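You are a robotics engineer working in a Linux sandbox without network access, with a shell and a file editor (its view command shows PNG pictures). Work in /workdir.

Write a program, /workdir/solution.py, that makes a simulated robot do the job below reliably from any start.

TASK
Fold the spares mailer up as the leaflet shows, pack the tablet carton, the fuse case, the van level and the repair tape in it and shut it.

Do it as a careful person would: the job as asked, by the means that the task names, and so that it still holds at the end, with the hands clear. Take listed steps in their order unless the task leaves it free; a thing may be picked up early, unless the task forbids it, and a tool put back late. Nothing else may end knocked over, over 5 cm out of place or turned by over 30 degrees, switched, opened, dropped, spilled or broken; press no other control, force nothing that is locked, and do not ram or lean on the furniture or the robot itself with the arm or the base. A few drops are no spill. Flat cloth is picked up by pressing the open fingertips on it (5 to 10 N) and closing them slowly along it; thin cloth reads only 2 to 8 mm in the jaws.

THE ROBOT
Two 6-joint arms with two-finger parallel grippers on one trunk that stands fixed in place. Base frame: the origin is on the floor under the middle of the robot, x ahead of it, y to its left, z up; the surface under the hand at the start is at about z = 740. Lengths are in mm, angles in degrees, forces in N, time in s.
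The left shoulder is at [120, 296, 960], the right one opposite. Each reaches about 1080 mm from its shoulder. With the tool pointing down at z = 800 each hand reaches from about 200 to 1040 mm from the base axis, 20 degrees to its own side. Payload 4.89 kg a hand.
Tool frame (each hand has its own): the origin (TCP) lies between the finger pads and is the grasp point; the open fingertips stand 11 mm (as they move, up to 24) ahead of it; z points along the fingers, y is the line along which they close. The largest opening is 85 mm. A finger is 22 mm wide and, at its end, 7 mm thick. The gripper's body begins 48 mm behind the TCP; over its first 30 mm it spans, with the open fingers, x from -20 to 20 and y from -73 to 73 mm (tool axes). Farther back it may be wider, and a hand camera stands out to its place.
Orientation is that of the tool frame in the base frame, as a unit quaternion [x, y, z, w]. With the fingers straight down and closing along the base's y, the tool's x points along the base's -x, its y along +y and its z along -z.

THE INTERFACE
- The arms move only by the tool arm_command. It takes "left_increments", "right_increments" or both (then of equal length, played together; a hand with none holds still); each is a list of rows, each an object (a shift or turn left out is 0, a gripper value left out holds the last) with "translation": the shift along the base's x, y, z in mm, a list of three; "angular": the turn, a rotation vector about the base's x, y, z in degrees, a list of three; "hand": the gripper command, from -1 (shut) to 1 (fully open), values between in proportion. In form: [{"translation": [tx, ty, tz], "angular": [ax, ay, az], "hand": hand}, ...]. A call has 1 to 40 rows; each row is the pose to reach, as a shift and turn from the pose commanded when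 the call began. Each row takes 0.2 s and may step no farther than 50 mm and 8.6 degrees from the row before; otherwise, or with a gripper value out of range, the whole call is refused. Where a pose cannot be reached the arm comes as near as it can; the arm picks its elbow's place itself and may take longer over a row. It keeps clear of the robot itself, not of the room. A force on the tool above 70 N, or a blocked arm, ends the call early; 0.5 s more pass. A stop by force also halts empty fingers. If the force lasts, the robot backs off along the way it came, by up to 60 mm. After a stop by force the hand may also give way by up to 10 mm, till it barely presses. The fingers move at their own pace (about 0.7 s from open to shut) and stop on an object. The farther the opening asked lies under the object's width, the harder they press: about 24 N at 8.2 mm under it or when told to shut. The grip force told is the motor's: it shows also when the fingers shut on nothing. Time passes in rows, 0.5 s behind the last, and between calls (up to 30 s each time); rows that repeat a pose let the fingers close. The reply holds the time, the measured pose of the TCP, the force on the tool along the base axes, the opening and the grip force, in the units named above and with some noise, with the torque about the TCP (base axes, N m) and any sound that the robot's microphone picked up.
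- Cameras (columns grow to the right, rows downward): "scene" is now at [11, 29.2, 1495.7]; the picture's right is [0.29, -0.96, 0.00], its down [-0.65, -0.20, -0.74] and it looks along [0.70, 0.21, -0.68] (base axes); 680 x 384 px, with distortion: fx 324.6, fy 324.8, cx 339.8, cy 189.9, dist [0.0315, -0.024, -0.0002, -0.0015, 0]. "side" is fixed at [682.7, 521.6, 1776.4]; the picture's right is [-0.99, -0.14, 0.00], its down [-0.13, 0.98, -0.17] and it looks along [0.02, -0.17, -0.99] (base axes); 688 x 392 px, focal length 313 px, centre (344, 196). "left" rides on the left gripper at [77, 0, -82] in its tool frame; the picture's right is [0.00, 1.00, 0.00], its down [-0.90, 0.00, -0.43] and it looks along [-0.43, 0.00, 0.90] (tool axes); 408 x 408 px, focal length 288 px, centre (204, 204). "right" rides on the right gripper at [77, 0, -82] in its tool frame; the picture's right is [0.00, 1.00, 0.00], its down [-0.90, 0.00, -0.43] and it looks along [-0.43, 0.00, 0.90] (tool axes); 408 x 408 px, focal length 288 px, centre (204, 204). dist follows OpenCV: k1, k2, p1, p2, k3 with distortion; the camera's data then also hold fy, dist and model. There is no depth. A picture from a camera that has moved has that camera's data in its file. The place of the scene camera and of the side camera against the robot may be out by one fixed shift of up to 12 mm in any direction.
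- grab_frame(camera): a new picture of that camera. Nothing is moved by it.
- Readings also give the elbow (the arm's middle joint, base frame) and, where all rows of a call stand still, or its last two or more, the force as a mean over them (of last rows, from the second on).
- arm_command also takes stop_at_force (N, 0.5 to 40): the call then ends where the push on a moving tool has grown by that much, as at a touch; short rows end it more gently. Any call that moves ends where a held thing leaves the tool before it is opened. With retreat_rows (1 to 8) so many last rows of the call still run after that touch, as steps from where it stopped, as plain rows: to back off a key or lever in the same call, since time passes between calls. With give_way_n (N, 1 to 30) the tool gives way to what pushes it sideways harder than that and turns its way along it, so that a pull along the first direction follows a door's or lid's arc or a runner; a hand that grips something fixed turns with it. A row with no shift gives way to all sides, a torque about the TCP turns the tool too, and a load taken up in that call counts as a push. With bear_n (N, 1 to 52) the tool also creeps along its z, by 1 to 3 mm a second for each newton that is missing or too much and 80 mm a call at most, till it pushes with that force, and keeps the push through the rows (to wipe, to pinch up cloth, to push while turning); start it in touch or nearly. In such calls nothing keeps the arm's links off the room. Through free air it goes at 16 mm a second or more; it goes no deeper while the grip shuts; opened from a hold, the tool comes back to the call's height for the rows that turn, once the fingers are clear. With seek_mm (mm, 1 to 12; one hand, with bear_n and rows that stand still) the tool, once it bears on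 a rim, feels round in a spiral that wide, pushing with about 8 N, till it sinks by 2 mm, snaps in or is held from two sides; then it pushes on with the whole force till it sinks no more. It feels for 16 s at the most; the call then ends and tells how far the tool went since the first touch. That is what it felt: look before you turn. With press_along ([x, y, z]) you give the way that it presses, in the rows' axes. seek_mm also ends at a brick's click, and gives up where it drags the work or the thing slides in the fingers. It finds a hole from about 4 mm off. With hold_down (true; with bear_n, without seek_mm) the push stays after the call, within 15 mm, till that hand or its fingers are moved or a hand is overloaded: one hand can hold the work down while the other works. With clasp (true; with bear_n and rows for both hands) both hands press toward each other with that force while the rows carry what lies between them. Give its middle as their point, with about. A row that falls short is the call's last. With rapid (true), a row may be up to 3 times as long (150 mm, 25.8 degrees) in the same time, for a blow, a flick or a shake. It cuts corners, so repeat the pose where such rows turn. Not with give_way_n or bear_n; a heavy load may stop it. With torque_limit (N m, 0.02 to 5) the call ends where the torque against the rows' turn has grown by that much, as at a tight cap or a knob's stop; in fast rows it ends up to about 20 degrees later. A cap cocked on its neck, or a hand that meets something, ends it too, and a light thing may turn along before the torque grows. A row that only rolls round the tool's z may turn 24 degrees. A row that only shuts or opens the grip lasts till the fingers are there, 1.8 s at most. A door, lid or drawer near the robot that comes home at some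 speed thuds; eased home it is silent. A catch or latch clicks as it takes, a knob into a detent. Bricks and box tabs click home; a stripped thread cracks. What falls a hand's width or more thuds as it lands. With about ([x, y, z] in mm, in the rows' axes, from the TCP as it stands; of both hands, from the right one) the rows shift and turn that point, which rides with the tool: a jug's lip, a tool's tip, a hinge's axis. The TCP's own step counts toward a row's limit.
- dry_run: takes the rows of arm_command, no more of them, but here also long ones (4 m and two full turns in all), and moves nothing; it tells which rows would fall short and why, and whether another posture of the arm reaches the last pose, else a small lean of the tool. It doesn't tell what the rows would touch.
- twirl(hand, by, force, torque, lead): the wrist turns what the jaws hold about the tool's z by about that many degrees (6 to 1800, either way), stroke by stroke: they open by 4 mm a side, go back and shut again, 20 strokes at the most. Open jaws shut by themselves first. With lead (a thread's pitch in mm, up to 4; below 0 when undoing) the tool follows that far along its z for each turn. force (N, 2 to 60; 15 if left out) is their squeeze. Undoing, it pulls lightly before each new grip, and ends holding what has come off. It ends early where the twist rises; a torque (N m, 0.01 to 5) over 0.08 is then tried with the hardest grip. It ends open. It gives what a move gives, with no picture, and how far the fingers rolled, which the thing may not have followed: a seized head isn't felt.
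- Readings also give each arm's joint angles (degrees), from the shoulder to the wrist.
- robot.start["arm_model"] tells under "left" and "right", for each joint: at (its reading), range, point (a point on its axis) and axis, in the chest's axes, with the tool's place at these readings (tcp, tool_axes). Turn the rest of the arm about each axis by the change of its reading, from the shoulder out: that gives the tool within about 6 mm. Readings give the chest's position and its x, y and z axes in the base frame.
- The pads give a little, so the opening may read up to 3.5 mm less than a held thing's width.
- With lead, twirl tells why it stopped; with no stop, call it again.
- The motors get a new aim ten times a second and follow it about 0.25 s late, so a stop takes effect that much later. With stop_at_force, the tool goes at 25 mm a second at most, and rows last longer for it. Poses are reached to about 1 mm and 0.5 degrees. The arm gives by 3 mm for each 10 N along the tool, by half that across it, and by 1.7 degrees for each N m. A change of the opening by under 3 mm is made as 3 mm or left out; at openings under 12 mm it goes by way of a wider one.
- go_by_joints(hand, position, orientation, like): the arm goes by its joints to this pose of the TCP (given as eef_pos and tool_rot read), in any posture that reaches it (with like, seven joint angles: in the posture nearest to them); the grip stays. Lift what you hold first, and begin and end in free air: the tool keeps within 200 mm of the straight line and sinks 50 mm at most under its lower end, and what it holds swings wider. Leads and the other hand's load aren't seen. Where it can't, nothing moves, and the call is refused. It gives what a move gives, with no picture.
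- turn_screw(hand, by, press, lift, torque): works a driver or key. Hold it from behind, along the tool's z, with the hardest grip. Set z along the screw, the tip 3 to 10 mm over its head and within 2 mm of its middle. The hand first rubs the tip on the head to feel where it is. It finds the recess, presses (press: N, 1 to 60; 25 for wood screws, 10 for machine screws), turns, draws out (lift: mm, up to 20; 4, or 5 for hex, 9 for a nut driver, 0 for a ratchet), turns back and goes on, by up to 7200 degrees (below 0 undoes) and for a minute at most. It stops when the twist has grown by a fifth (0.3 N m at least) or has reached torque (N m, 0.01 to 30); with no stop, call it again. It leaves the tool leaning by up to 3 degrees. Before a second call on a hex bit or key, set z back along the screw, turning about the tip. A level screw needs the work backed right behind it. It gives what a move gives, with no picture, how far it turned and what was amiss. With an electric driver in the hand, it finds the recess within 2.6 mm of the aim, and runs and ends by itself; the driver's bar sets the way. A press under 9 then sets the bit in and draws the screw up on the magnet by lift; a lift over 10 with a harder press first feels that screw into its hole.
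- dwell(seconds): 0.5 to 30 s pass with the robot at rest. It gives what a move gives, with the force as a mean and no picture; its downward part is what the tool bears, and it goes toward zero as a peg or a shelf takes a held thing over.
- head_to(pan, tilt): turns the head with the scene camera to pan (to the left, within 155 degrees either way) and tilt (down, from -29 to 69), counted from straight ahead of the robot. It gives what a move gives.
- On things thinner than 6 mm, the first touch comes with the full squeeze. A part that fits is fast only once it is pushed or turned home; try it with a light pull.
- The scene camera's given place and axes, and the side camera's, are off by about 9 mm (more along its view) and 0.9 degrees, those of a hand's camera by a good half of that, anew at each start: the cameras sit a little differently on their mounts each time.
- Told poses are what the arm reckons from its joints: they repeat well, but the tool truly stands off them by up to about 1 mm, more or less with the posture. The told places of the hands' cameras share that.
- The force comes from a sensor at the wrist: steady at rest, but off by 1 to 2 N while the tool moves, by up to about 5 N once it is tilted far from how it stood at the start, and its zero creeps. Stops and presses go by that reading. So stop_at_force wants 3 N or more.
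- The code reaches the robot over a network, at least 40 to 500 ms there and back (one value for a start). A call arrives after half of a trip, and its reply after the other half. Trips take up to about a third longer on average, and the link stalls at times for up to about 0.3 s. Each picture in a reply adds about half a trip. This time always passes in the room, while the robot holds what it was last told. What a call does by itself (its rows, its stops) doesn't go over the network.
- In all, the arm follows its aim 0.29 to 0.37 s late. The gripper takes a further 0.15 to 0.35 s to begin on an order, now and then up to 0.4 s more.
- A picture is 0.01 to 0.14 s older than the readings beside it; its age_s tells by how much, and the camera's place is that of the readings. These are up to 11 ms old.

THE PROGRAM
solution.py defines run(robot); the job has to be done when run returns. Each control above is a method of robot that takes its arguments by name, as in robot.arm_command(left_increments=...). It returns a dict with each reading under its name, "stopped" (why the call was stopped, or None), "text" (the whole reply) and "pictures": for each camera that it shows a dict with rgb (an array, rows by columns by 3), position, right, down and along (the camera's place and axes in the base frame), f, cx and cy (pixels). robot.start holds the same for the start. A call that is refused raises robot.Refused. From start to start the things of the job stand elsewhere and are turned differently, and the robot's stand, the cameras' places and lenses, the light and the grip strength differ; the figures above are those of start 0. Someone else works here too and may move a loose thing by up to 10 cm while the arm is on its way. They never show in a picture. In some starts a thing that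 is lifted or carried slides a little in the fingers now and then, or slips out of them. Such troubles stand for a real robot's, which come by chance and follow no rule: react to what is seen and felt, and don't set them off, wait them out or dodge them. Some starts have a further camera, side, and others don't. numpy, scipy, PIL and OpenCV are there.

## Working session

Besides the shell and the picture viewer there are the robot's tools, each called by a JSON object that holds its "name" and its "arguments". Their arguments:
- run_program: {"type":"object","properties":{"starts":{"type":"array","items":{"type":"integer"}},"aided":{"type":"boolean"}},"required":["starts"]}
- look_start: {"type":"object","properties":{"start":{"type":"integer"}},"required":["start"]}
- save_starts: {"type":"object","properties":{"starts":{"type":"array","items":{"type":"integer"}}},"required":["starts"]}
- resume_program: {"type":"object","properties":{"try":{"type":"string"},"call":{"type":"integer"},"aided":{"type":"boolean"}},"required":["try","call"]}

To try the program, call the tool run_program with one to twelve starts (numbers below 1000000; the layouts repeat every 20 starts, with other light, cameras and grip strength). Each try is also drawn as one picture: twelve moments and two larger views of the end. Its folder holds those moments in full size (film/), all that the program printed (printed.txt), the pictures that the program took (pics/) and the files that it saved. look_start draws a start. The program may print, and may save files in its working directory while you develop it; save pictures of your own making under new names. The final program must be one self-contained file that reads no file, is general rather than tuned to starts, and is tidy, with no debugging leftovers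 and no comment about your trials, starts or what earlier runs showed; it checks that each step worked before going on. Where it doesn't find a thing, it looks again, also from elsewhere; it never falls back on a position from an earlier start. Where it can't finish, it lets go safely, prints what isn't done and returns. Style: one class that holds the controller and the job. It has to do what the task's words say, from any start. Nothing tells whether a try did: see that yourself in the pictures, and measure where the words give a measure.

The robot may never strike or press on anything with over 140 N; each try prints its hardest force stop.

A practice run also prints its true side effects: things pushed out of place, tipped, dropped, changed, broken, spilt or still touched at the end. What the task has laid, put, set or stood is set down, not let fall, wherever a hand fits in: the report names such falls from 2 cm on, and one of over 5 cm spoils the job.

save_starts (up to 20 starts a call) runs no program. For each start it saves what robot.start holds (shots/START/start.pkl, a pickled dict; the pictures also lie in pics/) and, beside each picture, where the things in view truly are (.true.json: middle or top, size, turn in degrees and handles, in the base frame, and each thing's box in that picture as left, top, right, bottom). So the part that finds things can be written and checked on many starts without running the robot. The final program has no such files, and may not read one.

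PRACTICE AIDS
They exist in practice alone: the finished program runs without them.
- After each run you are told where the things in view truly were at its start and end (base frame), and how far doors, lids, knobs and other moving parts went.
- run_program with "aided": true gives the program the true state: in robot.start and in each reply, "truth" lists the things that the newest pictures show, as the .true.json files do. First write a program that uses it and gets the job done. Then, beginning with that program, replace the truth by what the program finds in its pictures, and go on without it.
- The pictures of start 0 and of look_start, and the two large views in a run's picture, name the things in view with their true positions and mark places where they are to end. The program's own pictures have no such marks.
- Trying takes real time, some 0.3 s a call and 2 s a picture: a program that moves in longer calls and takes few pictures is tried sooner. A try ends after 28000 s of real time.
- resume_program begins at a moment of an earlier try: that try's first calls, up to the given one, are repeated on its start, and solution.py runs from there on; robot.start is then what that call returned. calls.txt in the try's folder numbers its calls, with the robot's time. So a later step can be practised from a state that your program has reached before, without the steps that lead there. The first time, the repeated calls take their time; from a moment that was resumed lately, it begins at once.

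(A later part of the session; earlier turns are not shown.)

```bash
cd /workdir; cat src/b_motion.py src/c_see.py
```

```text
    # ------------------------------------------------------------------ moving the arms

    def measured(self, hand):
        return (np.array(self.readings[hand + "_eef_pos"], float),
                Rotation.from_quat(self.readings[hand + "_tool_rot"]).as_matrix())

    def opening(self, hand):
        return self.readings[hand + "_grip_width"]

    def take_readings(self, reply):
        self.readings = reply
        self.clicks += "".join(re.findall(r"heard:.*", reply["text"])).count("click")

    def wait(self, seconds):
        self.take_readings(self.robot.dwell(seconds=seconds))

    def rows(self, hand, path):
        """Cuts a path into rows that the arm accepts."""
        last, rows = self.aim[hand], []
        for pose in path:
            spin = Rotation.from_matrix(pose.R @ last.R.T).as_rotvec(degrees=True)
            count = max(np.linalg.norm(pose.p - last.p) / pose.pace, np.linalg.norm(spin) / min(8.3, pose.pace / 2.5))
            count = max(1, int(np.ceil(count - 1e-6)))
            gap = last.gap if pose.gap is None else pose.gap
            rows += [Pose(last.p + (pose.p - last.p) * t, Rotation.from_rotvec(spin * t, degrees=True).as_matrix() @ last.R, gap)
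                     for t in np.arange(1, count + 1) / count]
            last = rows[-1]
        return rows

    def increments(self, hand, rows):
        start = self.aim[hand]
        return [{"translation": (row.p - start.p).round(3).tolist(),
                 "angular": Rotation.from_matrix(row.R @ start.R.T).as_rotvec(degrees=True).round(4).tolist(),
                 "hand": float(np.clip(2 * row.gap / OPEN - 1, -1, 1))} for row in rows]

    def move(self, paths, **options):
        """Plays one path for each hand named, together.  Tells whether a touch that was asked for ended it."""
        todo = {hand: self.rows(hand, path) for hand, path in paths.items()}
        while any(todo.values()):
            count, before = min(40, max(map(len, todo.values()))), dict(self.aim)
            batch = {hand: (rows + rows[-1:] * 40)[:count] for hand, rows in todo.items() if rows}
            self.take_readings(self.robot.arm_command(
                **{hand + "_increments": self.increments(hand, rows) for hand, rows in batch.items()}, **options))
            stop = self.readings["stopped"] or ""
            short = re.search(r"hand out of reach.*", self.readings["text"])
            row = re.search(r"row (\d+)", stop or (short.group() if short else ""))
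            done = int(np.clip(int(row.group(1)), 1, count)) if row else count
            for hand, rows in batch.items():
                self.aim[hand] = rows[done - 1]
                if stop or short or "bear_n" in options:
                    self.aim[hand] = Pose(*self.measured(hand), rows[done - 1].gap)
                todo[hand] = self.rows(hand, (rows[done - 1:] if stop else []) + todo[hand][count:])
            if stop and "left the tool" not in stop:
                if "as much as was asked" in stop:
                    return True
                raise RuntimeError(stop)
            if not stop and any(np.linalg.norm(self.aim[hand].p - rows[-1].p) > 25 for hand, rows in batch.items()):
                # At the end of its reach an arm may have no way out but the one that it came by.
                self.move({hand: [row._replace(gap=None) for row in [before[hand], *rows][:done][:-5:-1]]
                           for hand, rows in batch.items()})
                raise RuntimeError("a hand fell short of its aim")
        return False

    def go(self, hand, *path, **options):
        return self.move({hand: path}, **options)

    def jaws(self, hand, gap):
        self.go(hand, self.aim[hand]._replace(gap=gap))

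    def pinches(self, hand):
        """Whether the shut jaws have card between them."""
        return self.aim[hand].gap == SHUT and 1.5 < self.opening(hand) < 11

    def check_pinch(self, hand, what):
        if not self.pinches(hand):
            raise RuntimeError(f"the {hand} hand has no hold on the {what}")

    def pinch(self, hand, what):
        self.jaws(hand, SHUT)
        self.check_pinch(hand, what)

    def travel(self, hand, goal):
        """Goes up, across and down to a pose, high enough to pass over the mailer as it stands."""
        height = TABLE + (265 if self.angles["back"] else 150)
        way = []
        if np.linalg.norm((goal.p - self.aim[hand].p)[:2]) > 40:
            for pose in (self.aim[hand], goal):
                pose = shifted(pose, UP * max(0.0, height - pose.p[2]), pace=FAST)
                while spare_reach(hand, pose) < 10 and np.linalg.norm(ARM_AXIS[hand] - pose.p[:2]) > 600:
                    pose = shifted(pose, 10 * heading(homeward(hand, pose.p)))
                way += [pose, pose]
        self.go(hand, *way, goal)

    def park(self, hand):
        """Takes a hand out of the other one's way and out of the head's view."""
        if np.linalg.norm(self.aim[hand].p - PARKING[hand]) > 10:
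            self.travel(hand, Pose(PARKING[hand], axes(-UP, (-1, 0, 0))))

    def back_off(self, hand):
        """Opens a hand, draws it back along its fingers and then forward, away from an upright lid."""
        if self.aim[hand].p[2] < TABLE + 200:
            self.jaws(hand, min(OPEN, self.opening(hand) + 28))
            steep = self.aim[hand].R[2, 2] < -0.85
            path = [drawn_back(self.aim[hand], 55 if steep else 90, pace=BRISK)]
            if self.angles["back"] and abs(self.local(path[0].p)[1]) < 120:
                path.append(shifted(path[0], self.along(0, -60, 60), pace=FAST))
            self.go(hand, *path)

    # ------------------------------------------------------------------ poses on the mailer

    def along(self, *direction):
        return turn(UP, self.yaw) @ vec(*direction)

    def world(self, *point):
        return self.origin + self.along(*point)

    def local(self, points):
        return (points - self.origin) @ turn(UP, self.yaw)

    def tip(self, point, z, x, gap=SHUT, pace=FAST):
        """The pose that has the fingertips, once shut, at a point of the mailer's frame."""
        rotation = turn(UP, self.yaw) @ axes(z, x)
        return Pose(self.world(*point) - rotation[:, 2] * finger_length(SHUT), rotation, gap, pace)

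    def open_tips(self, point, z, x, gap, pace=FAST):
        """The pose that has this point midway between the fingertips, as they stand at this opening."""
        return drawn_back(self.tip(point, z, x, gap, pace), finger_length(gap) - finger_length(SHUT))

    def leaning(self, side, point, lean, gap=SHUT, pace=FAST, x=(0, -1, 0)):
        """As `tip`, with the hand leaning out toward its own side."""
        return self.tip(point, (-side * sind(lean), 0, -cosd(lean)), x, gap, pace)

    def lookout(self, side):
        """Where a hand waits, clear of the mailer and with its camera on it."""
        return self.leaning(side, (side * 110, -60, 195), 20, OPEN)

    def top_view(self, side):
        """Where a hand's camera looks down into the mailer and on the lid's flaps."""
        return self.leaning(side, (side * 85, 10, 280), 8, OPEN)

    def let_go(self, side):
        self.back_off(HAND[side])
        self.go(HAND[side], self.lookout(side))

    # ------------------------------------------------------------------ seeing the table

    def picture(self, camera):
        shot = self.robot.grab_frame(camera=camera)["pictures"][camera]
        return {**shot, "position": np.array(shot["position"], float)}

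    def look(self, hand):
        """A picture from a hand in free air, once it has come to rest."""
        self.go(hand, self.aim[hand])
        self.aim[hand] = Pose(*self.measured(hand), self.aim[hand].gap)
        return remounted(self.picture(hand), self.mount_errors[hand])

    def watch(self, hand, point, height):
        """A picture of a point of the table from above, or aslant if it is far."""
        self.park(HAND[-SIDE[hand]])
        home = homeward(hand, point)
        for slant in range(0, 56, 4):
            pose = swung(overlook(point, height, home), point, heading(home + 90), slant)
            pose = shifted(pose, UP * max(0, TABLE + height - pose.p[2]))
            if spare_reach(hand, pose) > 15:
                break
        self.travel(hand, pose)
        return self.look(hand)

    def views(self):
        """Pictures of the whole table: from the head, turned several ways, and then from the hands."""
        for pan, tilt in ((8, 47), (28, 42), (-12, 45)):
            for hand in SIDE:
                self.park(hand)
            self.take_readings(self.robot.head_to(pan=pan, tilt=tilt))
            yield self.picture("scene")
        for side, hand in HAND.items():
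            for ahead, aside in ((0, 200), (250, 250), (300, 0)):
                yield self.watch(hand, self.workplace + vec(ahead, -side * aside, 0), 330)

    def find_table(self, shot):
        """Finds the table's outline and what stands on it."""
        centre = vec(680, 0, TABLE)
        points, colours, seen = plan_view(shot, centre, 850, 4.0)
        colours = cv2.GaussianBlur(colours, (0, 0), 1) + 4
        middle = seen & (np.linalg.norm(points - centre, axis=2) < 200)
        warmth = np.log(colours[..., 0] / colours[..., 2])
        wood = (seen & (points[..., 0] > 100) & (warmth > 0.62 * np.median(warmth[middle]))
                & (colours[..., 0] > 0.3 * np.median(colours[middle, 0])))
        labels, _ = ndimage.label(ndimage.binary_opening(wood, iterations=2))
        if not labels[middle].any():
            raise RuntimeError("no table is to be seen")
        top = ndimage.binary_fill_holes(labels == np.bincount(labels[middle & (labels > 0)]).argmax())
        hull = cv2.fillPoly(np.zeros(top.shape, "u1"), [cv2.convexHull(np.argwhere(top)[:, ::-1].astype("i4"))], 1)
        rim = (top & ~ndimage.binary_erosion(top) & ndimage.binary_erosion(seen, iterations=3)
               & ~ndimage.binary_erosion(hull, iterations=25))

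        def sides(angle):
            found = []
            for outward in (heading(angle + 90), heading(angle + 180), heading(angle - 90)):
                offsets = (points[rim] - centre) @ outward
                votes = ndimage.gaussian_filter1d(np.histogram(offsets, 500, (0, 1000))[0].astype(float), 2)
                found.append((votes.max() ** 2, 2 * votes.argmax() + 1))
            return np.array(found).T

        angle = max(np.arange(-30, 90, 0.5), key=lambda a: sides(a)[0].sum())
        front, end, back = sides(angle)[1]
        self.edge, self.inward, self.depth = heading(angle), heading(angle - 90), front + back
        self.corner = centre - self.inward * front - self.edge * end
        labels, _ = ndimage.label(ndimage.binary_opening((self.inside_table(points) > 25) & seen & ~top, iterations=2))
        standing = points[(labels > 0) & (np.bincount(labels.ravel())[labels] > 900)][::3]
        # The leaflet leans back over the table behind its foot.
        taken = np.vstack([standing + self.inward * behind for behind in (0, 50, 100, 150, 200)] + [centre * 10])
        self.fixtures = cKDTree(taken[:, :2])

    def refine_edge(self, shot):
        """Puts the table's front edge right by a picture from a hand, which is truer than the head's."""
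        points, colours, seen = plan_view(shot, self.origin, 330, 2.0)
        wood, inside = brownish(colours, seen), (points - self.corner) @ self.inward

        def share(middle):
            strip = seen & (abs(inside - middle) < 4)
            return wood[strip].mean() if strip.sum() > 100 else np.nan

        step, offset = max((np.nan_to_num(share(offset + 4) - share(offset - 4)), offset) for offset in range(-50, 51, 2))
        if step > 0.35:
            self.corner = self.corner + self.inward * offset

    def inside_table(self, points):
        """How far points lie inside the table's outline."""
        local = (np.atleast_2d(points)[..., :2] - self.corner[:2]) @ np.array([self.edge[:2], self.inward[:2]]).T
        return np.minimum(local.min(-1), self.depth - local[..., 1])

    def calibrate(self, hand):
        """Finds how a hand's camera sits on its mount, from four views of the table."""
        centre, shots = self.workplace + vec(60, 0, 0), []
        for swing, back, height in ((-45, 70, 230), (0, -60, 190), (45, 70, 230), (0, 0, 270)):
            azimuth = homeward(hand, centre) + swing
            self.go(hand, overlook(centre + heading(azimuth) * back, height, azimuth))
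            shots.append(self.look(hand))
        self.mount_errors[hand] = self.mount_error(shots, centre)
        self.park(hand)

    def mount_error(self, shots, centre):
        """The error of a camera's mount that makes its pictures of the table's grain agree."""
        views = []
        for shot in shots:
            points, colours, seen = plan_view(shot, centre, 330, 1.0)
            usable = brownish(colours, seen) & (self.inside_table(points) > 10) & (self.gaps(points).min(0) > 40)
            grey = np.log(colours.sum(2) + 12)
            detail = cv2.GaussianBlur(grey, (0, 0), 1.2) - cv2.GaussianBlur(grey, (0, 0), 7)
            views.append((np.clip(128 + 900 * detail, 0, 255).astype("u1"), ndimage.binary_erosion(usable, iterations=14)))
        pairs = []
        for (a, (first, here)), (b, (second, there)) in combinations(enumerate(views), 2):
            marks = cv2.goodFeaturesToTrack(first, 150, 0.02, 9, mask=(here & there).astype("u1"), blockSize=9)
            if marks is None:
                continue
            moved = cv2.calcOpticalFlowPyrLK(first, second, marks, None, winSize=(21, 21), maxLevel=2)[0]
            back = cv2.calcOpticalFlowPyrLK(second, first, moved, None, winSize=(21, 21), maxLevel=2)[0]
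            good = np.linalg.norm(back - marks, axis=2)[:, 0] < 0.3
            spots = [points[0, 0] + np.pad(cells[good, 0, ::-1], ((0, 0), (0, 1))) for cells in (marks, moved)]
            pairs.append([(shots[i], np.column_stack(project(shots[i], at)[:2])) for i, at in zip((a, b), spots)])

        def misfits(error):
            spots = [[table_points(remounted(shot, error), pixels) for shot, pixels in pair] for pair in pairs]
            return np.concatenate([(a - b)[:, :2].ravel() for a, b in spots] + [error / (5, 5, 5, 0.6, 0.6, 0.6)])

        error = np.zeros(6)
        for scale in (3.0, 0.5):
            error = optimize.least_squares(misfits, error, loss="cauchy", f_scale=scale).x
        return error

    # ------------------------------------------------------------------ seeing the mailer

    def search_mailer(self, shot, centre, radius, yaws, cell):
        """The likeliest place and heading of the mailer over a wide area, by its level edges."""
        points, directions, _ = visible_edges(self.angles, (shot["position"] - centre) @ turn(UP, np.mean(yaws)))
        half, layers, places = int(300 / cell), [], []
        for height in (2.0, 60.0):
            chosen = (abs(points[:, 2] - height) < 5) & (abs(directions[:, 2]) < 0.2)
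            if chosen.any():
                grid, colours, seen = plan_view(shot, centre, radius + 300, cell, height)
                layers.append((chosen, cv2.GaussianBlur(edge_field(colours, seen), (0, 0), 3.5 / cell)))
        for yaw in yaws:
            rotation, score = turn(UP, yaw), 0
            for chosen, field in layers:
                i, j, _ = np.round(points[chosen] @ rotation.T / cell + half).astype(int).T
                dx, dy, _ = rotation @ directions[chosen].T
                stencil = np.zeros((2 * half + 1, 2 * half + 1, 2), "f4")
                stencil[i, j] = np.column_stack([dx * dx - dy * dy, -2 * dx * dy])
                score = score + cv2.matchTemplate(field, stencil, cv2.TM_CCORR)
            i, j = np.unravel_index(score.argmax(), score.shape)
            places.append((score.max(), vec(*grid[i + half, j + half, :2], TABLE), yaw))
        return max(places, key=lambda place: place[0])[1:]

    def fit_mailer(self, shot, field, origin, yaw):
        """Improves a guess at the mailer's place.  Returns how well it fits, the place and the heading."""
        edges = visible_edges(self.angles, (shot["position"] - origin) @ turn(UP, yaw))
        change = np.zeros(3)
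        for blur, step in ((3.0, 4.0), (1.0, 1.5)):
            soft = cv2.GaussianBlur(field, (0, 0), blur)
            best = optimize.minimize(
                lambda c: -edge_match(shot, soft, edges, origin + vec(c[0], c[1], 0), yaw + c[2] / 2).mean(), change,
                method="Nelder-Mead", options={"initial_simplex": change + step * np.eye(4, 3), "xatol": 0.05})
            change = best.x
        return -best.fun, origin + vec(change[0], change[1], 0), yaw + change[2] / 2

    def best_fit(self, shot, field):
        """As `fit_mailer`, from where the mailer was last or, if that is clearly better, from a search round there."""
        near = self.fit_mailer(shot, field, self.origin, self.yaw)
        far = self.fit_mailer(shot, field, *self.search_mailer(shot, self.origin, 130, self.yaw + np.arange(-30, 31, 2), 2.5))
        return far if far[0] > 1.15 * near[0] else near

    def track(self, shot, shapes=({},)):
        """Measures the mailer's place, and which of some shapes it has, in a picture.  Tells whether it was found."""
        field, fits = picture_edges(shot), []
        for self.angles in [{**self.angles, **shape} for shape in shapes]:
            fits.append((*self.best_fit(shot, field), self.angles))
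        fit, origin, yaw, self.angles = max(fits, key=lambda found: found[0])
        if fit > 0.1:
            self.origin, self.yaw, self.view = origin, wrap(yaw), shot
        return fit > 0.1

    def find_blank(self):
        """Measures the blank's place with the left hand; looks all over the table if it is not where it was."""
        def found():
            return any(self.track(self.watch("left", self.world(0, 20, 0), height)) for height in (250, 340))

        if self.origin is not None and found():
            return
        for shot in self.views():
            middle = self.corner + self.edge * 550 + self.inward * 280
            self.origin, self.yaw = self.search_mailer(shot, middle, 380, np.arange(-180, 180, 2.5), 3.0)
            if found():
                return
        raise RuntimeError("the blank is not to be seen")

    def locate(self, side, first=None, shapes=({},)):
        """Measures the mailer's place with the hand of this side, from a second point of view if need be."""
        for pose in (first or self.lookout(side), self.top_view(side), self.lookout(side)):
            self.travel(HAND[side], pose)
            if self.track(self.look(HAND[side]), shapes):
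                return
        raise RuntimeError("the mailer is not to be seen")

    def crease_angle(self, name, least, most):
        """The angle of a panel's crease that agrees best with the picture in which the mailer was last found."""
        field = cv2.GaussianBlur(picture_edges(self.view, outlines=True), (0, 0), 1.3)

        def fit(angle):
            edges = visible_edges({**self.angles, name: angle}, self.local(self.view["position"]))
            # Edges that fall together in the picture count only once.
            pixels = np.column_stack(project(self.view, self.origin + edges[0] @ turn(UP, self.yaw).T)[:2])
            weights = 1 / cKDTree(pixels).query_ball_point(pixels, 4, return_length=True)
            return edge_match(self.view, field, edges, self.origin, self.yaw) @ weights / np.sqrt(weights.sum())

        return float(max(range(least, most + 1, 2), key=fit))

    # ------------------------------------------------------------------ seeing the things

    def spot_item(self, shot, name, centre, radius, cell, floor=0.0):
        """The place and heading of a thing that is `floor` over the table and near `centre`, or None."""
        length, width, height = ITEMS[name]
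        points, colours, seen = plan_view(shot, centre, radius + 60, cell, floor + height / 2)
        seen &= self.inside_table(points) > -30
        body, key = item_colours(name, colours, seen)
        labels, _ = ndimage.label(ndimage.binary_closing(ndimage.binary_opening(body), iterations=int(np.ceil(2 / cell))))
        eye, found = shot["position"] - UP * (TABLE + floor), []
        for label in np.unique(labels[key & (labels > 0)]):
            blob = labels == label
            if (blob & key).sum() * cell ** 2 < 0.04 * length * width or (ndimage.binary_dilation(blob) & ~seen).any():
                continue
            outline = cv2.convexHull((points[blob] - eye)[:, :2].astype("f4"))[:, 0]
            foot, top = (outline * float((eye[2] - z) / (eye[2] - height / 2)) for z in (0, height))
            area, core = cv2.intersectConvexConvex(foot, top)
            if area < 0.2 * length * width:
                continue
            angle = cv2.minAreaRect(core)[2]
            for yaw in (angle, angle + 90):
                # The far edges are those of the top; the near ones take in a side, too, if it is lit.
                frame = turn(UP, yaw)[:2, :2]
                low, high = (top @ frame).min(0), (top @ frame).max(0)
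                excess = high - low - (length, width) + 1
                flank = np.clip(excess, 0, np.maximum(0, np.maximum(low, -high)) * height / (eye[2] - height))
                misfit = abs(excess - flank).max()
                if misfit < 5 + 5 * cell:
                    found.append((misfit, vec(*(eye[:2] + frame @ (low + high + np.sign(low) * flank) / 2), TABLE), yaw))
        return min(found, key=lambda place: place[0])[1:] if found else None

    def sight(self, name, shot):
        """Measures a thing's place in a picture from a hand.  Tells whether it was found."""
        place = self.spot_item(shot, name, self.items[name][0], 130, 0.8)
        self.items[name] = place or self.items[name]
        return bool(place)

    def search_items(self, names):
        """Looks all over the table for these things."""
        missing = list(names)
        for shot in self.views():
            for name in missing[:]:
                place = self.spot_item(shot, name, self.workplace + vec(220, 120, 0), 600, 2.0)
                if place:
                    self.items[name] = place
                    missing.remove(name)
            if not missing:
                return
        raise RuntimeError(f"the {missing[0]} is not to be seen")

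    def look_at_item(self, name, hand):
        """Measures a thing's place with a hand; looks all over the table if it is not where it was."""
        for _ in range(3):
            if any(self.sight(name, self.watch(hand, self.items[name][0], height)) for height in (150, 280)):
                return
            self.search_items([name])
            hand = self.nearer_hand(name)
        raise RuntimeError(f"the {name} is not to be made out")

    def nearer_hand(self, name):
        return min(SIDE, key=lambda hand: np.linalg.norm(self.items[name][0][:2] - ARM_AXIS[hand]))

    def lies_in_mailer(self, name):
        """Whether a thing's colour shows inside the mailer's walls, in the picture in which that was last found."""
        length, width, height = ITEMS[name]
        points, colours, seen = plan_view(self.view, self.origin, 150, 1.0, STOWAGE[name][2] + height)
        inside = (abs(self.local(points)[..., :2]) < (90, 55)).all(2)
        return (item_colours(name, colours, seen)[1] & inside).sum() > 0.15 * length * width

    def gaps(self, points, but=None):
        """For each thing that lies about, how far the points are from it."""
        gaps = [np.full(points.shape[:-1], np.inf)]
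        for name, (centre, yaw) in self.items.items():
            if name != but:
                beyond = abs((points - centre) @ turn(UP, yaw))[..., :2] - vec(*ITEMS[name][:2]) / 2
                gaps.append(np.linalg.norm(np.maximum(beyond, 0), axis=-1) + np.minimum(beyond.max(-1), 0))
        return np.array(gaps)

    def clearance(self, points, but=None):
        """The least distance from points to the leaflet and to the things that lie about."""
        points = np.atleast_2d(points)
        return min(self.gaps(points, but).min(), self.fixtures.query(points[:, :2], distance_upper_bound=120)[0].min())

    def elbow_room(self, hand, pose):
        """How far an arm stays from a wall behind the table, and from the leaflet, which is 265 high and leans back."""
        points = skeleton(hand, pose)
        heights = np.minimum(points[:, 2] - TABLE, 265)
        across = self.fixtures.query(points[:, :2] - np.outer(heights / 2, self.inward[:2]), distance_upper_bound=120)[0]
        wall = self.depth - (points - self.corner) @ self.inward
        return np.minimum(wall, np.hypot(across, points[:, 2] - TABLE - heights)).min() - ARM_RADIUS

    def choose_workplace(self):
        """A place that both hands reach, with table under the mailer and room from the leaflet."""
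        facing = turn(UP, WORK_YAW)
        borne = np.array([(x, y, 0) for x, y in ((98, -57), (-98, -57), (140, -15), (-140, -15))]) @ facing.T
        covered = np.vstack([BLANK[::4], [(x, y, 0) for x in (250, 320) for y in (-40, 40)]]) @ facing.T

        def cost(place):
            room = self.fixtures.query((place + covered)[:, :2], distance_upper_bound=50)[0].min()
            return (np.linalg.norm((place - vec(520, 0, TABLE)) * (1.5, 1, 1))
                    + 5 * max(0, 40 - self.inside_table(place + borne).min())
                    + 3 * max(0, 620 - self.depth + (place - self.corner) @ self.inward)
                    + 5 * max(0, 50 - room))

        return min((vec(x, y, TABLE) for x in range(440, 601, 10) for y in range(-100, 121, 10)), key=cost)

    def survey(self):
        self.find_table(next(self.views()))
        self.workplace = self.choose_workplace()
        self.search_items(ITEMS)
        for hand in SIDE:
            self.calibrate(hand)
        for name in reversed(ITEMS):
            self.look_at_item(name, self.nearer_hand(name))
        self.find_blank()
        self.refine_edge(self.view)
```

```bash
cd /workdir; cat src/e_fold.py src/f_shut.py; cat src/dev.py; cat /tmp/c1.py; cat dev/mkres.py dev/ev.sh
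```

```text
    # ------------------------------------------------------------------ bringing the blank into reach

    def rub(self, hand, touch, stroke, force):
        """Presses the fingertips on something and moves them; `stroke` gives their last pose from their first."""
        self.travel(hand, shifted(touch, UP * 60))
        self.go(hand, shifted(touch, UP * 25), shifted(touch, UP * 6, pace=SLOW))
        if not self.go(hand, shifted(touch, -UP * 8, pace=3.0), stop_at_force=4):
            raise RuntimeError("the fingertips met nothing")
        start = self.aim[hand]
        self.go(hand, *[start] * 3, *[stroke(start)] * 2, bear_n=force, press_along=[0, 0, -1])
        self.go(hand, shifted(self.aim[hand], UP * 20, pace=SLOW))

    def twist(self, angle):
        """Turns the blank on the table, with a fingertip on each end of a back ear's crease."""
        options = []
        for side in HAND:
            pivot = self.world(side * 95, 86, CARD)
            home = homeward("left", pivot)
            azimuth = home + wrap(self.yaw + angle / 2 - home, 180) - angle / 2
            touch = Pose(pivot + UP * finger_length(52), axes(-UP, heading(azimuth)), 52.0)
            way = [(pivot + turn(UP, part) @ (self.origin - pivot), self.yaw + part) for part in np.linspace(0, angle, 6)[1:]]
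            merit = (min(30, self.clearance(swept(way))) + 3 * min(0, self.inside_table([way[-1][0], pivot]).min() - 60)
                     + 10 * min(0, spare_reach("left", touch) - 10) - 0.02 * np.linalg.norm(way[-1][0] - self.workplace))
            options.append((merit, touch, way))
        _, touch, way = max(options, key=lambda option: option[0])
        if not self.clear_way(way):
            self.rub("left", touch, lambda pose: swung(pose, pose.p, UP, angle / 0.9, pace=8.0), 24)
            self.origin, self.yaw = way[-1]

    def slide(self, shift):
        """Slides the blank on the table, by 80 mm at the most.  It follows about half of a fingertip's stroke."""
        shift = unit(shift) * min(np.linalg.norm(shift), 80 if shift @ self.inward < 10 else 40)
        way = [(self.origin + shift * part, self.yaw) for part in np.linspace(0, 1, 6)[1:]]
        if not self.clear_way(way):
            spot = self.world(0, -56.5, CARD) + self.inward * (100 if shift @ self.inward < 10 else 50)
            self.rub("left", fingertip_on("left", spot, 30), lambda pose: shifted(pose, shift / 0.54, pace=6.0), 6)
            self.origin, self.yaw = way[-1]

    def line_up(self):
        """Turns and slides the blank until its front wall stands out over the table's edge and its way is clear."""
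        def room(shift):
            return min(spare_reach("left", shifted(pose, shift)) for pose in self.front_approach(FRONT_PITCH, OPEN, FRONT_SHOVE))

        square = bearing(self.edge) - 180
        least, most = np.clip(-175 - square, -27, 10), np.clip(-100 - square, 20, 40)
        for _ in range(14):
            skew = wrap(self.yaw - square)
            overhang = (self.corner - self.world(*FRONT_GRIP)) @ self.inward
            if not least <= skew <= most:
                self.twist(np.clip(np.clip(skew, least + 10, most - 15) - skew, -45, 45))
            elif not 0 < overhang < 30 or room(np.zeros(3)) < 6:
                shifts = [self.inward * (overhang - 12) + self.edge * aside for aside in range(-300, 301, 5)]
                self.slide(min(shifts, key=lambda shift: np.linalg.norm(shift) + 20 * max(0, 18 - room(shift))))
            elif not self.clear_way(self.route()):
                return
            self.find_blank()
        raise RuntimeError("the blank would not come to the table's edge")

    def front_pose(self, angle, gap=SHUT, pace=FAST):
        """The pose of the left hand on the front wall, which it takes from its free edge."""
        radial = vec(0, -cosd(angle), sind(angle))
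        return self.tip(FRONT_GRIP + radial * 24, -radial, (1, 0, 0), gap, pace)

    def front_approach(self, angle, gap, shove):
        """The way to the front wall, low enough for a finger to pass under its edge, and up again as the jaws shut."""
        low = shifted(self.front_pose(angle, gap, 15.0), self.along(0, shove, -4))
        return [drawn_back(low, 45, pace=FAST), low, *[low._replace(gap=60.0)] * 3, shifted(low, UP * 10, gap=30.0, pace=5.0)]

    def turn_front_wall(self, first, last, step, lift=0.0):
        angles = np.linspace(first, last, int(np.ceil(abs(last - first) / step)) + 1)
        path = [self.front_pose(first, pace=SLOW), *map(self.front_pose, angles[1:])]
        self.go("left", *[shifted(pose, UP * lift) for pose in path])
        self.angles["front"] = last
        self.check_pinch("left", "front wall")

    def route(self):
        """Places for the blank, held by its front wall, on the clearest of a few ways to the place of work."""
        start, end = self.world(*FRONT_GRIP), self.workplace + turn(UP, WORK_YAW) @ FRONT_GRIP
        swing, t = wrap(WORK_YAW - self.yaw), np.linspace(0, 1, 13)[1:]
        ways = [[(start + (end - start) * a - self.inward * bow * np.sin(np.pi * a) - turn(UP, angle) @ FRONT_GRIP, angle)
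                 for a, angle in zip(t ** (1 / lag), self.yaw + swing * t ** lag)]
                for bow in (0, 25) for lag in (1, 1.4, 0.7, 2, 0.5)]
        return max(ways, key=lambda way: min(40, self.clearance(swept(way))))

    def fetch_blank(self):
        """The left hand folds the front wall up, draws the blank by it to the place of work and creases it."""
        self.find_blank()
        if self.angles["front"]:
            self.angles["front"] = self.crease_angle("front", 0, 100)
        angle, gap, shove = max(60.0, self.angles["front"]), 70.0, 0.0
        if self.angles["front"] < 34:
            self.line_up()
            angle, gap, shove = FRONT_PITCH, OPEN, np.interp(self.angles["front"], (0, FRONT_PITCH), (FRONT_SHOVE, 0))
        approach = self.front_approach(angle, gap, shove)
        self.travel("left", approach[0])
        self.go("left", *approach)
        self.origin = self.world(0, shove, 0)
        self.pinch("left", "front wall")
        self.turn_front_wall(angle, 90.0, 4, lift=6.0)
        path = [shifted(self.aim["left"], UP * 6, pace=SLOW)]
        for self.origin, self.yaw in self.route():
            path.append(shifted(self.front_pose(90, pace=35.0), UP * 12))
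        self.go("left", *path, path[-1])
        self.check_pinch("left", "front wall")
        # Held far past square for a while, the wall will stay standing.
        self.turn_front_wall(90.0, 141.0, 6)
        self.wait(16)
        self.turn_front_wall(141.0, 90.0, 3)

    # ------------------------------------------------------------------ folding the tray

    def fold_ear(self, side, end):
        """Sweeps a front (`end` -1) or back (+1) ear well past square, so that it stays in."""
        def at(angle):
            reach = np.interp(angle, (40, 100, 150), (35, 31, 35))
            x = 95 + reach * cosd(angle) + 6.5 * sind(angle)
            y = 56.5 - reach * sind(angle) + 12.5 * cosd(angle)
            skew = np.interp(angle, (50, 140), (0, 32)) * (end > 0)
            return self.tip((side * x, end * y, 15), (-side * cosd(skew), sind(skew), -1), (0, -1, 0), pace=BRISK)

        hand, ear = HAND[side], f"{HAND[side]} {'back' if end > 0 else 'front'} ear"
        self.locate(side)
        for _ in range(3):
            if self.angles[ear]:
                self.angles[ear] = max(1.0, self.crease_angle(ear, 0, 110))
                if self.angles[ear] > 60:
                    return
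            start = self.leaning(side, (side * 130, end * 84, 15), 45, pace=BRISK)
            sweep = [at(angle) for angle in np.linspace(0, 162, 19)]
            self.go(hand, self.leaning(side, (side * 175, 0, 110), 40), self.leaning(side, (side * 170, end * 50, 60), 45),
                    shifted(start, self.along(side * 38, 0, 14), pace=FAST), start, *sweep)
            self.wait(4)
            self.go(hand, *sweep[-3:6:-2], self.leaning(side, (side * 165, end * 20, 60), 45), self.lookout(side)._replace(gap=SHUT))
            self.angles[ear] = 84.0
            self.locate(side)
        raise RuntimeError(f"the {ear} will not stay in")

    def pinch_front_wall(self, side, gap, lean, height):
        if not self.pinches(HAND[side]):
            self.locate(side)
            grip = self.leaning(side, (side * 20, -57.5, height), lean, gap, SLOW, x=(side, 0, 0))
            self.go(HAND[side], *[drawn_back(grip, back, pace=FAST) for back in (110, 55, 55)], grip)
            self.pinch(HAND[side], "front wall")
            self.angles["front"] = 90.0

    def back_pose(self, angle, gap=SHUT, back=0.0, pace=BRISK):
        """The pose of the left hand on the end of the back wall, which it takes across the ear."""
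        radial = vec(0, cosd(angle), sind(angle))
        z = vec(sind(70), 0, 0) - radial * cosd(70)
        return self.tip(vec(-76, 56.5, 1.5) + 26 * radial - z * back, z, radial, gap, pace)

    def tipped(self, pose, side, angle, foot=220.0):
        """Where a pose gets to when the mailer is tipped so that this side rises."""
        return swung(pose, self.world(-side * foot, 0, 0), self.along(0, -side, 0), angle)

    def raise_back_wall(self):
        """The right hand tips the blank by its front wall; the left takes the back wall up and keeps hold of it."""
        def lifted(pose, tip, sag):
            return self.tipped(swung(pose, self.world(0, -56.5, 1.5), self.along(-1, 0, 0), sag), -1, tip)

        if not self.pinches("right"):
            self.pinch_front_wall(1, 56.0, 25, 22)
            self.locate(-1)
        level = self.aim["right"]._replace(pace=SLOW)
        beside = lifted(self.back_pose(0, 44.0, back=95, pace=FAST), 15, 4)
        try:
            self.move({"right": [self.tipped(level, -1, 15)],
                       "left": [self.leaning(-1, (-200, 20, 200), 45, x=(0, 1, 1)), shifted(beside, UP * 40), beside]})
            self.check_pinch("right", "front wall")
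            self.go("left", lifted(self.back_pose(0, 44.0), 15, 4))
            self.pinch("left", "back wall")
        except RuntimeError:
            self.back_off("left")
            self.go("right", level)
            raise
        self.angles["back"] = 90.0
        self.go("left", *[lifted(self.back_pose(angle), 15, 4 - angle / 22.5) for angle in np.linspace(4, 90, 22)])
        tips = np.linspace(13.5, 0, 10)
        self.move({"right": [self.tipped(level._replace(pace=FAST), -1, tip) for tip in tips],
                   "left": [lifted(self.back_pose(90), tip, 0) for tip in tips]})
        self.check_pinch("left", "back wall")
        self.let_go(1)
        self.angles["front"] = 86.0

    def retake_back_wall(self):
        """The left hand takes hold again of a back wall that has sprung part of the way down."""
        self.angles["back"] = 56.0
        self.locate(-1)
        angle = self.crease_angle("back", 40, 96)
        beside = self.back_pose(angle, 60.0, back=95, pace=FAST)
        self.go("left", self.leaning(-1, (-230, 0, 160), 45, x=(0, 0, 1)), beside, beside, self.back_pose(angle, 60.0))
        self.pinch("left", "back wall")
        self.go("left", *map(self.back_pose, np.linspace(angle, 90, 10)))
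        self.angles["back"] = 90.0

    def side_wall_path(self, side):
        """Raises a side flap from below and rolls its inner wall over, between the fingers."""
        path = []
        for angle in np.linspace(22, 90, 10):
            clear = np.interp(angle, (20, 45, 90), (21, 15, 9.5))
            x, z = vec(98.2, 1.5) + 102 * vec(cosd(angle), sind(angle)) + clear * vec(sind(angle), -cosd(angle))
            path.append(self.leaning(side, (side * x, 0, z), np.interp(angle, (50, 90), (45, 30)), pace=BRISK))
        for bend in np.linspace(12, 150, 13):
            lean = np.interp(bend, (0, 50, 110, 150), (30, 18, 13, 3))
            finger = (vec(97.2, 59.6) + 6.8 * vec(-sind(bend / 2), cosd(bend / 2))
                      + np.interp(bend, (110, 150), (37, 46)) * vec(-sind(bend), cosd(bend))
                      + np.interp(bend, (0, 40), (10, 4)) * vec(cosd(bend), sind(bend)))
            behind = np.interp(bend, (0, 30, 90, 130, 150), (100, 114, 112, 104, 102))
            gap = np.clip((behind - finger[0]) / cosd(lean) - 3, 0, OPEN)
            x, z = (finger + (gap / 2 + 3) * vec(cosd(lean), -sind(lean))
                    - (finger_length(SHUT) - finger_length(gap)) * vec(sind(lean), cosd(lean)))
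            path.append(self.leaning(side, (side * x, 0, z), lean, gap, SLOW))
        return path

    def wall_pose(self, side, gap, height):
        """The pose of a hand astride a side wall, its outer finger just outside."""
        return self.leaning(side, (side * (100.5 - max(gap, 10) / 2), 0, height), 0, gap, SLOW)

    def latch_side_wall(self, side):
        """Squeezes a side wall's layers together while lifting its tabs, and pushes these into their slots."""
        hand, self.clicks = HAND[side], 0
        for lift in (0, 1.5, 3):
            self.go(hand, *[self.wall_pose(side, gap, height + lift * (gap < 26))
                            for gap, height in ((26, 22), (19, 23.5), (13, 24.5), (SHUT, 25)) for _ in range(3)])
            if self.opening(hand) < 7.5:
                break
            if self.opening(hand) < 10.8:
                self.go(hand, *[self.wall_pose(side, SHUT, height) for height in (21, 17, 13, 10, 10, 10, 18, 18)])
            if self.clicks >= 2:
                self.angles.update({f"{hand} {part}": angle for part, angle in (
                    ("outer wall", 90.0), ("wall top", 81.0), ("inner wall", 99.0), ("front ear", 90.0), ("back ear", 90.0))})
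                return
        raise RuntimeError(f"the {hand} wall did not latch")

    def roll_side_wall(self, side):
        """The other hand, which grips a wall, tips the mailer so that this one gets under the flap."""
        hand, other = HAND[side], HAND[-side]
        self.check_pinch(other, "mailer")
        level = self.aim[other]._replace(pace=SLOW)
        tipped = self.tipped(level, side, 6.5) if side > 0 else self.tipped(level, side, 8.3, foot=99.0)
        beside = self.leaning(side, (side * 245, 0, 11), 45, pace=SLOW)
        try:
            self.move({other: [tipped], hand: [shifted(beside, UP * rise, pace=FAST) for rise in (110, 25)] + [beside] * 2})
            self.go(hand, *[self.leaning(side, (side * x, 0, z), 45, pace=SLOW) for x, z in ((205, 11), (202, 18))])
        finally:
            self.go(other, shifted(level, -UP * 1.5))
        self.go(hand, *self.side_wall_path(side))
        self.latch_side_wall(side)

    def fold_front(self):
        self.fetch_blank()
        self.fold_ear(1, -1)
        self.park("right")
        self.let_go(-1)
        self.angles["front"] = 86.0

    def fold_left_ear(self):
        self.pinch_front_wall(1, 56.0, 25, 22)
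        self.fold_ear(-1, -1)

    def fold_right_side(self):
        if self.angles["back"]:
            self.retake_back_wall()
< truncated lines 264-273 >
...pace=FAST), self.wall_pose(1, 30.0, 20), self.wall_pose(1, SHUT, 20))
            self.pinch("right", "right wall")
        self.fold_ear(-1, 1)
        self.roll_side_wall(-1)
        self.let_go(1)
        self.let_go(-1)
        self.angles["front"] = 90.0

    def fold(self):
        self.insist(self.fold_front)
        self.bring_nearer()
        for step in (self.fold_left_ear, self.fold_right_side, self.fold_left_side):
            self.insist(step)

    # ------------------------------------------------------------------ shutting

    def fold_tuck_flap(self):
        """The left hand holds the lid by its edge while the right one sweeps the tuck flap past square."""
        def on_lid(back, pace=FAST):
            return drawn_back(self.tip((-77, LID_PLANE, 106), (cosd(25), 0, -sind(25)), UP, 60.0, pace), back)

        def on_flap(angle, pace=SLOW):
            y, z = 40 * vec(-sind(angle), cosd(angle)) + 1.5 * vec(cosd(angle), sind(angle))
            y += np.interp(angle, (0, 50, 75, 105), (12, 7, 7, -7))
            return self.tip((-35, LID_PLANE + y, 169.2 + z), -UP, (1, 0, 0), pace=pace)

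        self.locate(-1)
        self.go("left", self.leaning(-1, (-200, 0, 210), 45, 60.0), on_lid(100), on_lid(100), on_lid(0, BRISK))
        self.pinch("left", "lid")
        self.locate(1)
        for deepest in (108, 116, 124):
            start = on_flap(-20, BRISK)
            self.go("right", self.leaning(1, (60, -20, 270), 0, x=(1, -1, 0)), *[shifted(start, UP * 55, pace=FAST)] * 3,
                    start, *map(on_flap, np.linspace(-20, deepest, 15)))
            self.wait(4)
            self.go("right", on_flap(85), on_flap(60), shifted(on_flap(60), UP * 70, pace=BRISK), self.leaning(1, (60, -20, 270), 0, x=(1, -1, 0)))
            self.check_pinch("left", "lid")
            self.angles["tuck"] = 56.0
            self.locate(1, self.top_view(1))
            self.angles["tuck"] = self.crease_angle("tuck", 0, 90)
            if self.angles["tuck"] > 44:
                self.let_go(-1)
                return
        raise RuntimeError("the tuck flap will not stay bent")

    def crease_wing(self, side, deepest):
        """Folds a wing of the upright lid forward with one finger, and then squeezes it toward the lid."""
        flat = vec(side, 0, 0)
        z, x = unit(-flat - UP), unit(UP - flat)

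        def at(angle, pace):
            clear = 1.5 + max(13.5 * cosd(angle) - 7 * sind(angle), 6.3 * cosd(angle), 0)
            ahead, out = 30 * sind(angle) - clear * cosd(angle), 30 * cosd(angle) + clear * sind(angle)
            gap = max(ahead + np.interp(angle, (110, 145), (17, 1.5)), 14 if angle < 90 else 0)
            return self.open_tips(vec(side * (87 + out), LID_PLANE - ahead + gap / 2, 106) - x * 11, z, x, gap, pace)

        start = at(-30, BRISK)
        self.go(HAND[side], self.leaning(side, (side * 200, 30, 190), 45, x=x), *[drawn_back(start, 70, pace=FAST)] * 3,
                start, *[at(angle, SLOW) for angle in np.linspace(-30, deepest, 20)])
        self.wait(4)
        back = [at(angle, BRISK) for angle in np.arange(deepest - 18, deepest / 2, -18)]
        self.go(HAND[side], *back, drawn_back(back[-1], 60, pace=BRISK), self.lookout(side))

    def fold_wing(self, side):
        """The other hand holds the front wall while this one creases a wing of the lid till it stays square."""
        wing = HAND[side] + " wing"
        self.pinch_front_wall(-side, 30.0, 5, 31)
        self.go(HAND[-side], shifted(self.aim[HAND[-side]], -UP * 4, pace=SLOW))
        self.locate(side)
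        for deepest in (160, 164, 168):
            self.crease_wing(side, deepest)
            self.angles[wing] = 90.0
            self.locate(side, self.top_view(side))
            if self.crease_angle(wing, 0, 120) >= 80:
                self.let_go(-side)
                return
        raise RuntimeError(f"the {wing} will not stay in")

    def lid_pose(self, elevation, lean, gap, pace=SLOW):
        """The right hand with one finger on the lid, near its edge, and the other before the tuck flap."""
        outward, normal = vec(0, -cosd(elevation), sind(elevation)), vec(0, sind(elevation), cosd(elevation))
        touch = vec(0, 59, 59.8) + 84 * outward + 1.5 * normal
        middle = touch - gap / 2 * vec(0, cosd(lean), sind(lean))
        return self.open_tips(middle, (0, sind(lean), -cosd(lean)), (1, 0, 0), gap, pace)

    def measure_lid(self, view):
        """Measures the lid's angle, beginning with whichever fits best of a few, from upright to shut."""
        self.locate(1, view, [{"lid": lid, "tuck": tuck} for lid, tuck in ((0, 58), (28, 62), (54, 66), (72, 88), (90, 88))])
        # The rim of the open tray looks much like a shut lid, but the contents show.
        if self.angles["lid"] > 60 and any(map(self.lies_in_mailer, ITEMS)):
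            self.angles.update(lid=0, tuck=58)
        self.angles["lid"] = self.crease_angle("lid", max(0, self.angles["lid"] - 16), min(94, self.angles["lid"] + 16))

    def shut_lid(self):
        """Brings the lid down with the tuck flap held in, so that it passes behind the front wall."""
        self.park("left")
        if self.angles["lid"]:
            self.measure_lid(self.lookout(1))
        else:
            self.locate(1)
        start, self.angles["lid"] = 90 - self.angles["lid"], 90.0
        self.go("right", self.leaning(1, (120, 40, 260), 20, x=(1, 0, 0)))
        if start > 25:
            wide = shifted(self.lid_pose(start + 2, 60 - start, 66.0, BRISK), self.along(0, 10 * sind(start), 10 * cosd(start) - 3))
            self.go("right", *[drawn_back(wide, 70, pace=FAST)] * 3, wide, wide,
                    *[self.lid_pose(e, 62 - e, 34.0) for e in np.linspace(start, 22, 17)],
                    *[self.lid_pose(21, lean, gap) for lean, gap in ((30, 40.0), (20, 50.0), (10, 60.0), (0, 66.0))])
        else:
            self.go("right", *[self.lid_pose(start + 15, 0, 66.0, FAST)] * 2)
        self.go("right", *[self.lid_pose(e, 0, 66.0, 5.0) for e in (14, 8, 3)])
        self.go("right", shifted(self.aim["right"], -UP * 12, pace=3.0), stop_at_force=15)
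        self.wait(3)
        self.go("right", shifted(self.aim["right"], UP * 30, pace=SLOW), self.lookout(1))
        self.wait(3)
        for view in (self.lookout, self.top_view):
            self.measure_lid(view(1))
            if self.angles["lid"] < 86:
                raise RuntimeError("the lid will not stay shut")

    def shut(self):
        self.insist(self.fold_tuck_flap)
        for side in (-1, 1):
            self.insist(self.fold_wing, side, tries=2)
        self.insist(self.shut_lid)

    # ------------------------------------------------------------------ the job

    def free_hands(self):
        for hand in SIDE:
            with suppress(RuntimeError):
                self.back_off(hand)

    def insist(self, step, *arguments, tries=4):
        """Runs a step; after a mishap both hands let go and the step begins anew."""
        for _ in range(tries - 1):
            try:
                return step(*arguments)
            except RuntimeError as mishap:
                print(f"Trying again: {mishap}.")
                self.free_hands()
        return step(*arguments)

    def run(self):
        stages = [("finding the things", self.survey), ("folding the mailer", self.fold),
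                  ("packing it", self.pack), ("shutting it", self.shut)]
        try:
            while stages:
                stages[0][1]()
                del stages[0]
            print("The mailer is folded, packed and shut.")
        except (RuntimeError, self.robot.Refused) as mishap:
            print(f"Stopped: {mishap}.  Not done: {', '.join(name for name, _ in stages)}.")
        try:
            self.free_hands()
            for hand in SIDE:
                self.park(hand)
        except (RuntimeError, self.robot.Refused) as mishap:
            print(f"The hands could not be drawn back all the way: {mishap}.")


def run(robot):
    MailerJob(robot).run()


# ---------------------------------------------------------------- development wrapper
import builtins, json, inspect, time
np.set_printoptions(suppress=True,precision=1)
LOG=[]; MOCK=False; DBG=None
def print(*a):
    LOG.append(' '.join(str(x) for x in a))
    if MOCK: builtins.print(*a)
    else: open('log.txt','w').write('\n'.join(LOG)+'\n')
NAMES={'front wall':'front','back wall':'back','tuck flap':'tuck','left lid wing':'left wing','right lid wing':'right wing'}
class Spy:
    def __init__(s,robot):
        s._r=robot; s.start=robot.start; s.Refused=robot.Refused; s.tr={}; s.n=0; s.fresh={}; s.take(robot.start)
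    def take(s,o):
        if o.get('truth'): s.fresh={}
        for t in o.get('truth',[]) or []:
            n=t['name'].replace('spares mailer ',''); n=NAMES.get(n,n)
            if 'centre' in t and n in list(ITEMS)+['spares mailer'] and n in s.tr and not MOCK:
                d=vec(*t['centre'])-s.tr[n]['centre']
                if n in ITEMS and np.linalg.norm(d)>15 and t['centre'][2]<752 and s.tr[n]['centre'][2]<752: print('   MOVED',s.n,n,d)
            s.tr[n]=t; s.fresh[n]=t
    def __getattr__(s,name):
        f=getattr(s._r,name)
        def call(**kw):
            o=f(**kw); s.take(o); s.n+=1
            if o.get('stopped') and not MOCK and 'as much as' not in o['stopped']: print('   STOP',s.n,o['stopped'][:110],where())
            for l in o.get('text','').split('\n'):
                if any(w in l for w in ('short','sound','click','thud','heard')): print('   TEXT',s.n,l[:200],where())
            return o
        return call
def where(): return '/'.join([f.function for f in inspect.stack() if f.function not in('where','call','move','go','insist','<module>','<genexpr>','<listcomp>','f','run','jaws')][:2])
def short(n): return ''.join(w[0] for w in n.split()) if ' ' in n else n
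class Dev(MailerJob):
    def __init__(s,robot):
        super().__init__(Spy(robot)); s.shots=[]; s.aided=bool(robot.start.get('truth'))
    def picture(s,camera):
        shot=super().picture(camera)
        if not MOCK:
            s.shots.append(dict(n=s.robot.n,camera=camera,truth=dict(s.robot.fresh),alltruth=dict(s.robot.tr),origin=s.origin,yaw=s.yaw,angles=dict(s.angles),items=dict(s.items),mounts=s.mount_errors.copy(),table=[s.corner,s.edge,s.inward,s.depth,s.workplace],readings={k:v for k,v in s.readings.items() if k not in('pictures','truth','arm_model','text')},caller=[f.function for f in inspect.stack()[1:7]]))
            json.dump(s.shots,open('shots.json','w'),default=lambda o:np.asarray(o).tolist())
        return shot
    def tag(s): return f"{s.robot.n} t{s.readings['t']:.0f}"
    def hands(s): return ' | '+' '.join(f"{h[0].upper()} {np.round(s.readings[h+'_wrist_force'])} {s.opening(h)}" for h in('left','right'))
    def state(s):
        m=s.robot.tr.get('spares mailer')
        if not m or s.origin is None: return ''
        return 'off %s %.1f tilt %s '%(s.local(vec(*m['centre']))[:2],wrap(m['yaw']-s.yaw),m['tilt'])+' '.join(f"{short(k)}={t['now']:.0f}" for k,t in s.robot.fresh.items() if 'now' in t and abs(t['now'])>2 and abs(t['now']-s.angles[k])>2.5)
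    def note(s,tag,*cams):
        if s.aided and not MOCK:
            for c in cams: s.picture(c)
        print(s.tag(),tag,s.state() if cams else '',s.hands())
    def best_fit(s,*a):
        r=super().best_fit(*a); s.fits.append('%.2f'%r[0]); return r
    def track(s,shot,*a):
        s.fits=[]; o=s.origin; r=super().track(shot,*a)
        print(s.tag(),'track',s.shots[-1]['camera'][0],r,'/'.join(s.fits),'moved %.0f'%np.linalg.norm(s.origin-o),s.state()); return r
    def crease_angle(s,name,*a):
        r=super().crease_angle(name,*a); print('      crease',name,r,'true',s.robot.fresh.get(name,{}).get('now')); return r
    def sight(s,name,shot):
        r=super().sight(name,shot); t=s.robot.tr.get(name)
        print(s.tag(),'sight',short(name),r,*([(s.items[name][0]-t['centre'])[:2],round(wrap(s.items[name][1]-t['yaw'],180))] if t else [s.items[name][0][:2]])); return r
    def hold_of(s,name,hand,e):
        r=super().hold_of(name,hand,e); t=s.robot.tr.get(name)
        print(s.tag(),'hold',short(name),'seen',(r-e)[:2],*(['true',vec(*t['centre'])-UP*ITEMS[name][2]/2-s.aim[hand].p-e] if t else []),s.hands(),s.readings[hand+'_grasp_force']); return r
    def lies_in_mailer(s,name):
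        r=super().lies_in_mailer(name); t=s.robot.tr.get(name)
        if r: print(s.tag(),'in',short(name),r,*([s.local(vec(*t['centre']))] if t else []))
        return r
    def refine_edge(s,shot):
        c=s.corner; super().refine_edge(shot); print('table',c,bearing(s.edge),s.depth,'edge shift %.0f'%((s.corner-c)@s.inward),'now %.0f'%(s.corner@s.inward),'work',s.workplace,'mounts',s.mount_errors)
def after(name,*cams):
    def f(s,*a,**k):
        try: return getattr(MailerJob,name)(s,*a,**k)
        finally: s.note(name+str([x if isinstance(x,(str,int)) else round(float(x)) for x in a if np.isscalar(x)]),*cams)
    setattr(Dev,name,f)
for n in('twist','slide','pick','set_down','pinch','draw_nearer'): after(n)
for n in('fetch_blank','latch_side_wall','wait'): after(n,'scene')
def run(robot):
    import pickle
    class J(Dev):
        def survey(j):
            super().survey(); pickle.dump(dict(corner=j.corner,edge=j.edge,inward=j.inward,depth=j.depth,fixtures=j.fixtures.data,workplace=j.workplace),open('survey.pkl','wb'))
    j=J(robot); j.run(); j.note('end','scene')

print(j.items['fuse case'])
j.insist(j.set_aside,'fuse case')
j.note('done','scene')
"""mkres.py RUN N codefile : dev build that restores the state of RUN at call N and then runs the code (j = job)"""
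import sys,json,pickle,os,numpy as np
run,n,code=sys.argv[1],int(sys.argv[2]),open(sys.argv[3]).read()
S=json.load(open(f'/workdir/runs/{run}/shots.json')); s=[x for x in S if x['n']>=n][0]
d=pickle.load(open(f'/workdir/runs/{run}/survey.pkl','rb'))
F=d['fixtures'][:-1][::4].round().tolist()+[d['fixtures'][-1].tolist()]
t=f'''
def run(robot):
    j=Dev(robot); A=np.array
    j.corner,j.edge,j.inward,j.depth,j.workplace=[A(x) for x in {s['table']}]
    j.fixtures=cKDTree(A({F})); j.origin=A({s['origin']}); j.yaw={s['yaw']}; j.angles={s['angles']}
    j.items={{k:(A(v[0]),v[1]) for k,v in {s['items']}.items()}}; j.mount_errors={{k:A(v) for k,v in {s['mounts']}.items()}}
    for h in SIDE:
        if j.opening(h)<11: j.aim[h]=j.aim[h]._replace(gap=SHUT)
'''+''.join('    '+l+'\n' for l in code.split('\n'))
open('/tmp/res.py','w').write(t); os.system('/workdir/src/mk.sh /tmp/res.py'); print(s['n'],s['caller'],s['angles'],list(s['items']))
#!/bin/bash
# ev.sh RUNNO : notable lines of each log
for d in /workdir/runs/$1_start*; do echo "== $(basename $d)"; grep -h "Trying\|STOP\|TEXT\|MOVED\|Stopped\|False\|could not\|folded, packed\| end \|Traceback" $d/log.txt | grep -v "click, click latch\|row 2 (left hand): the held thing left the tool.*rub/twist" | sed 's/; the commanded pose is now the measured one//' | cut -c1-170; done
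```

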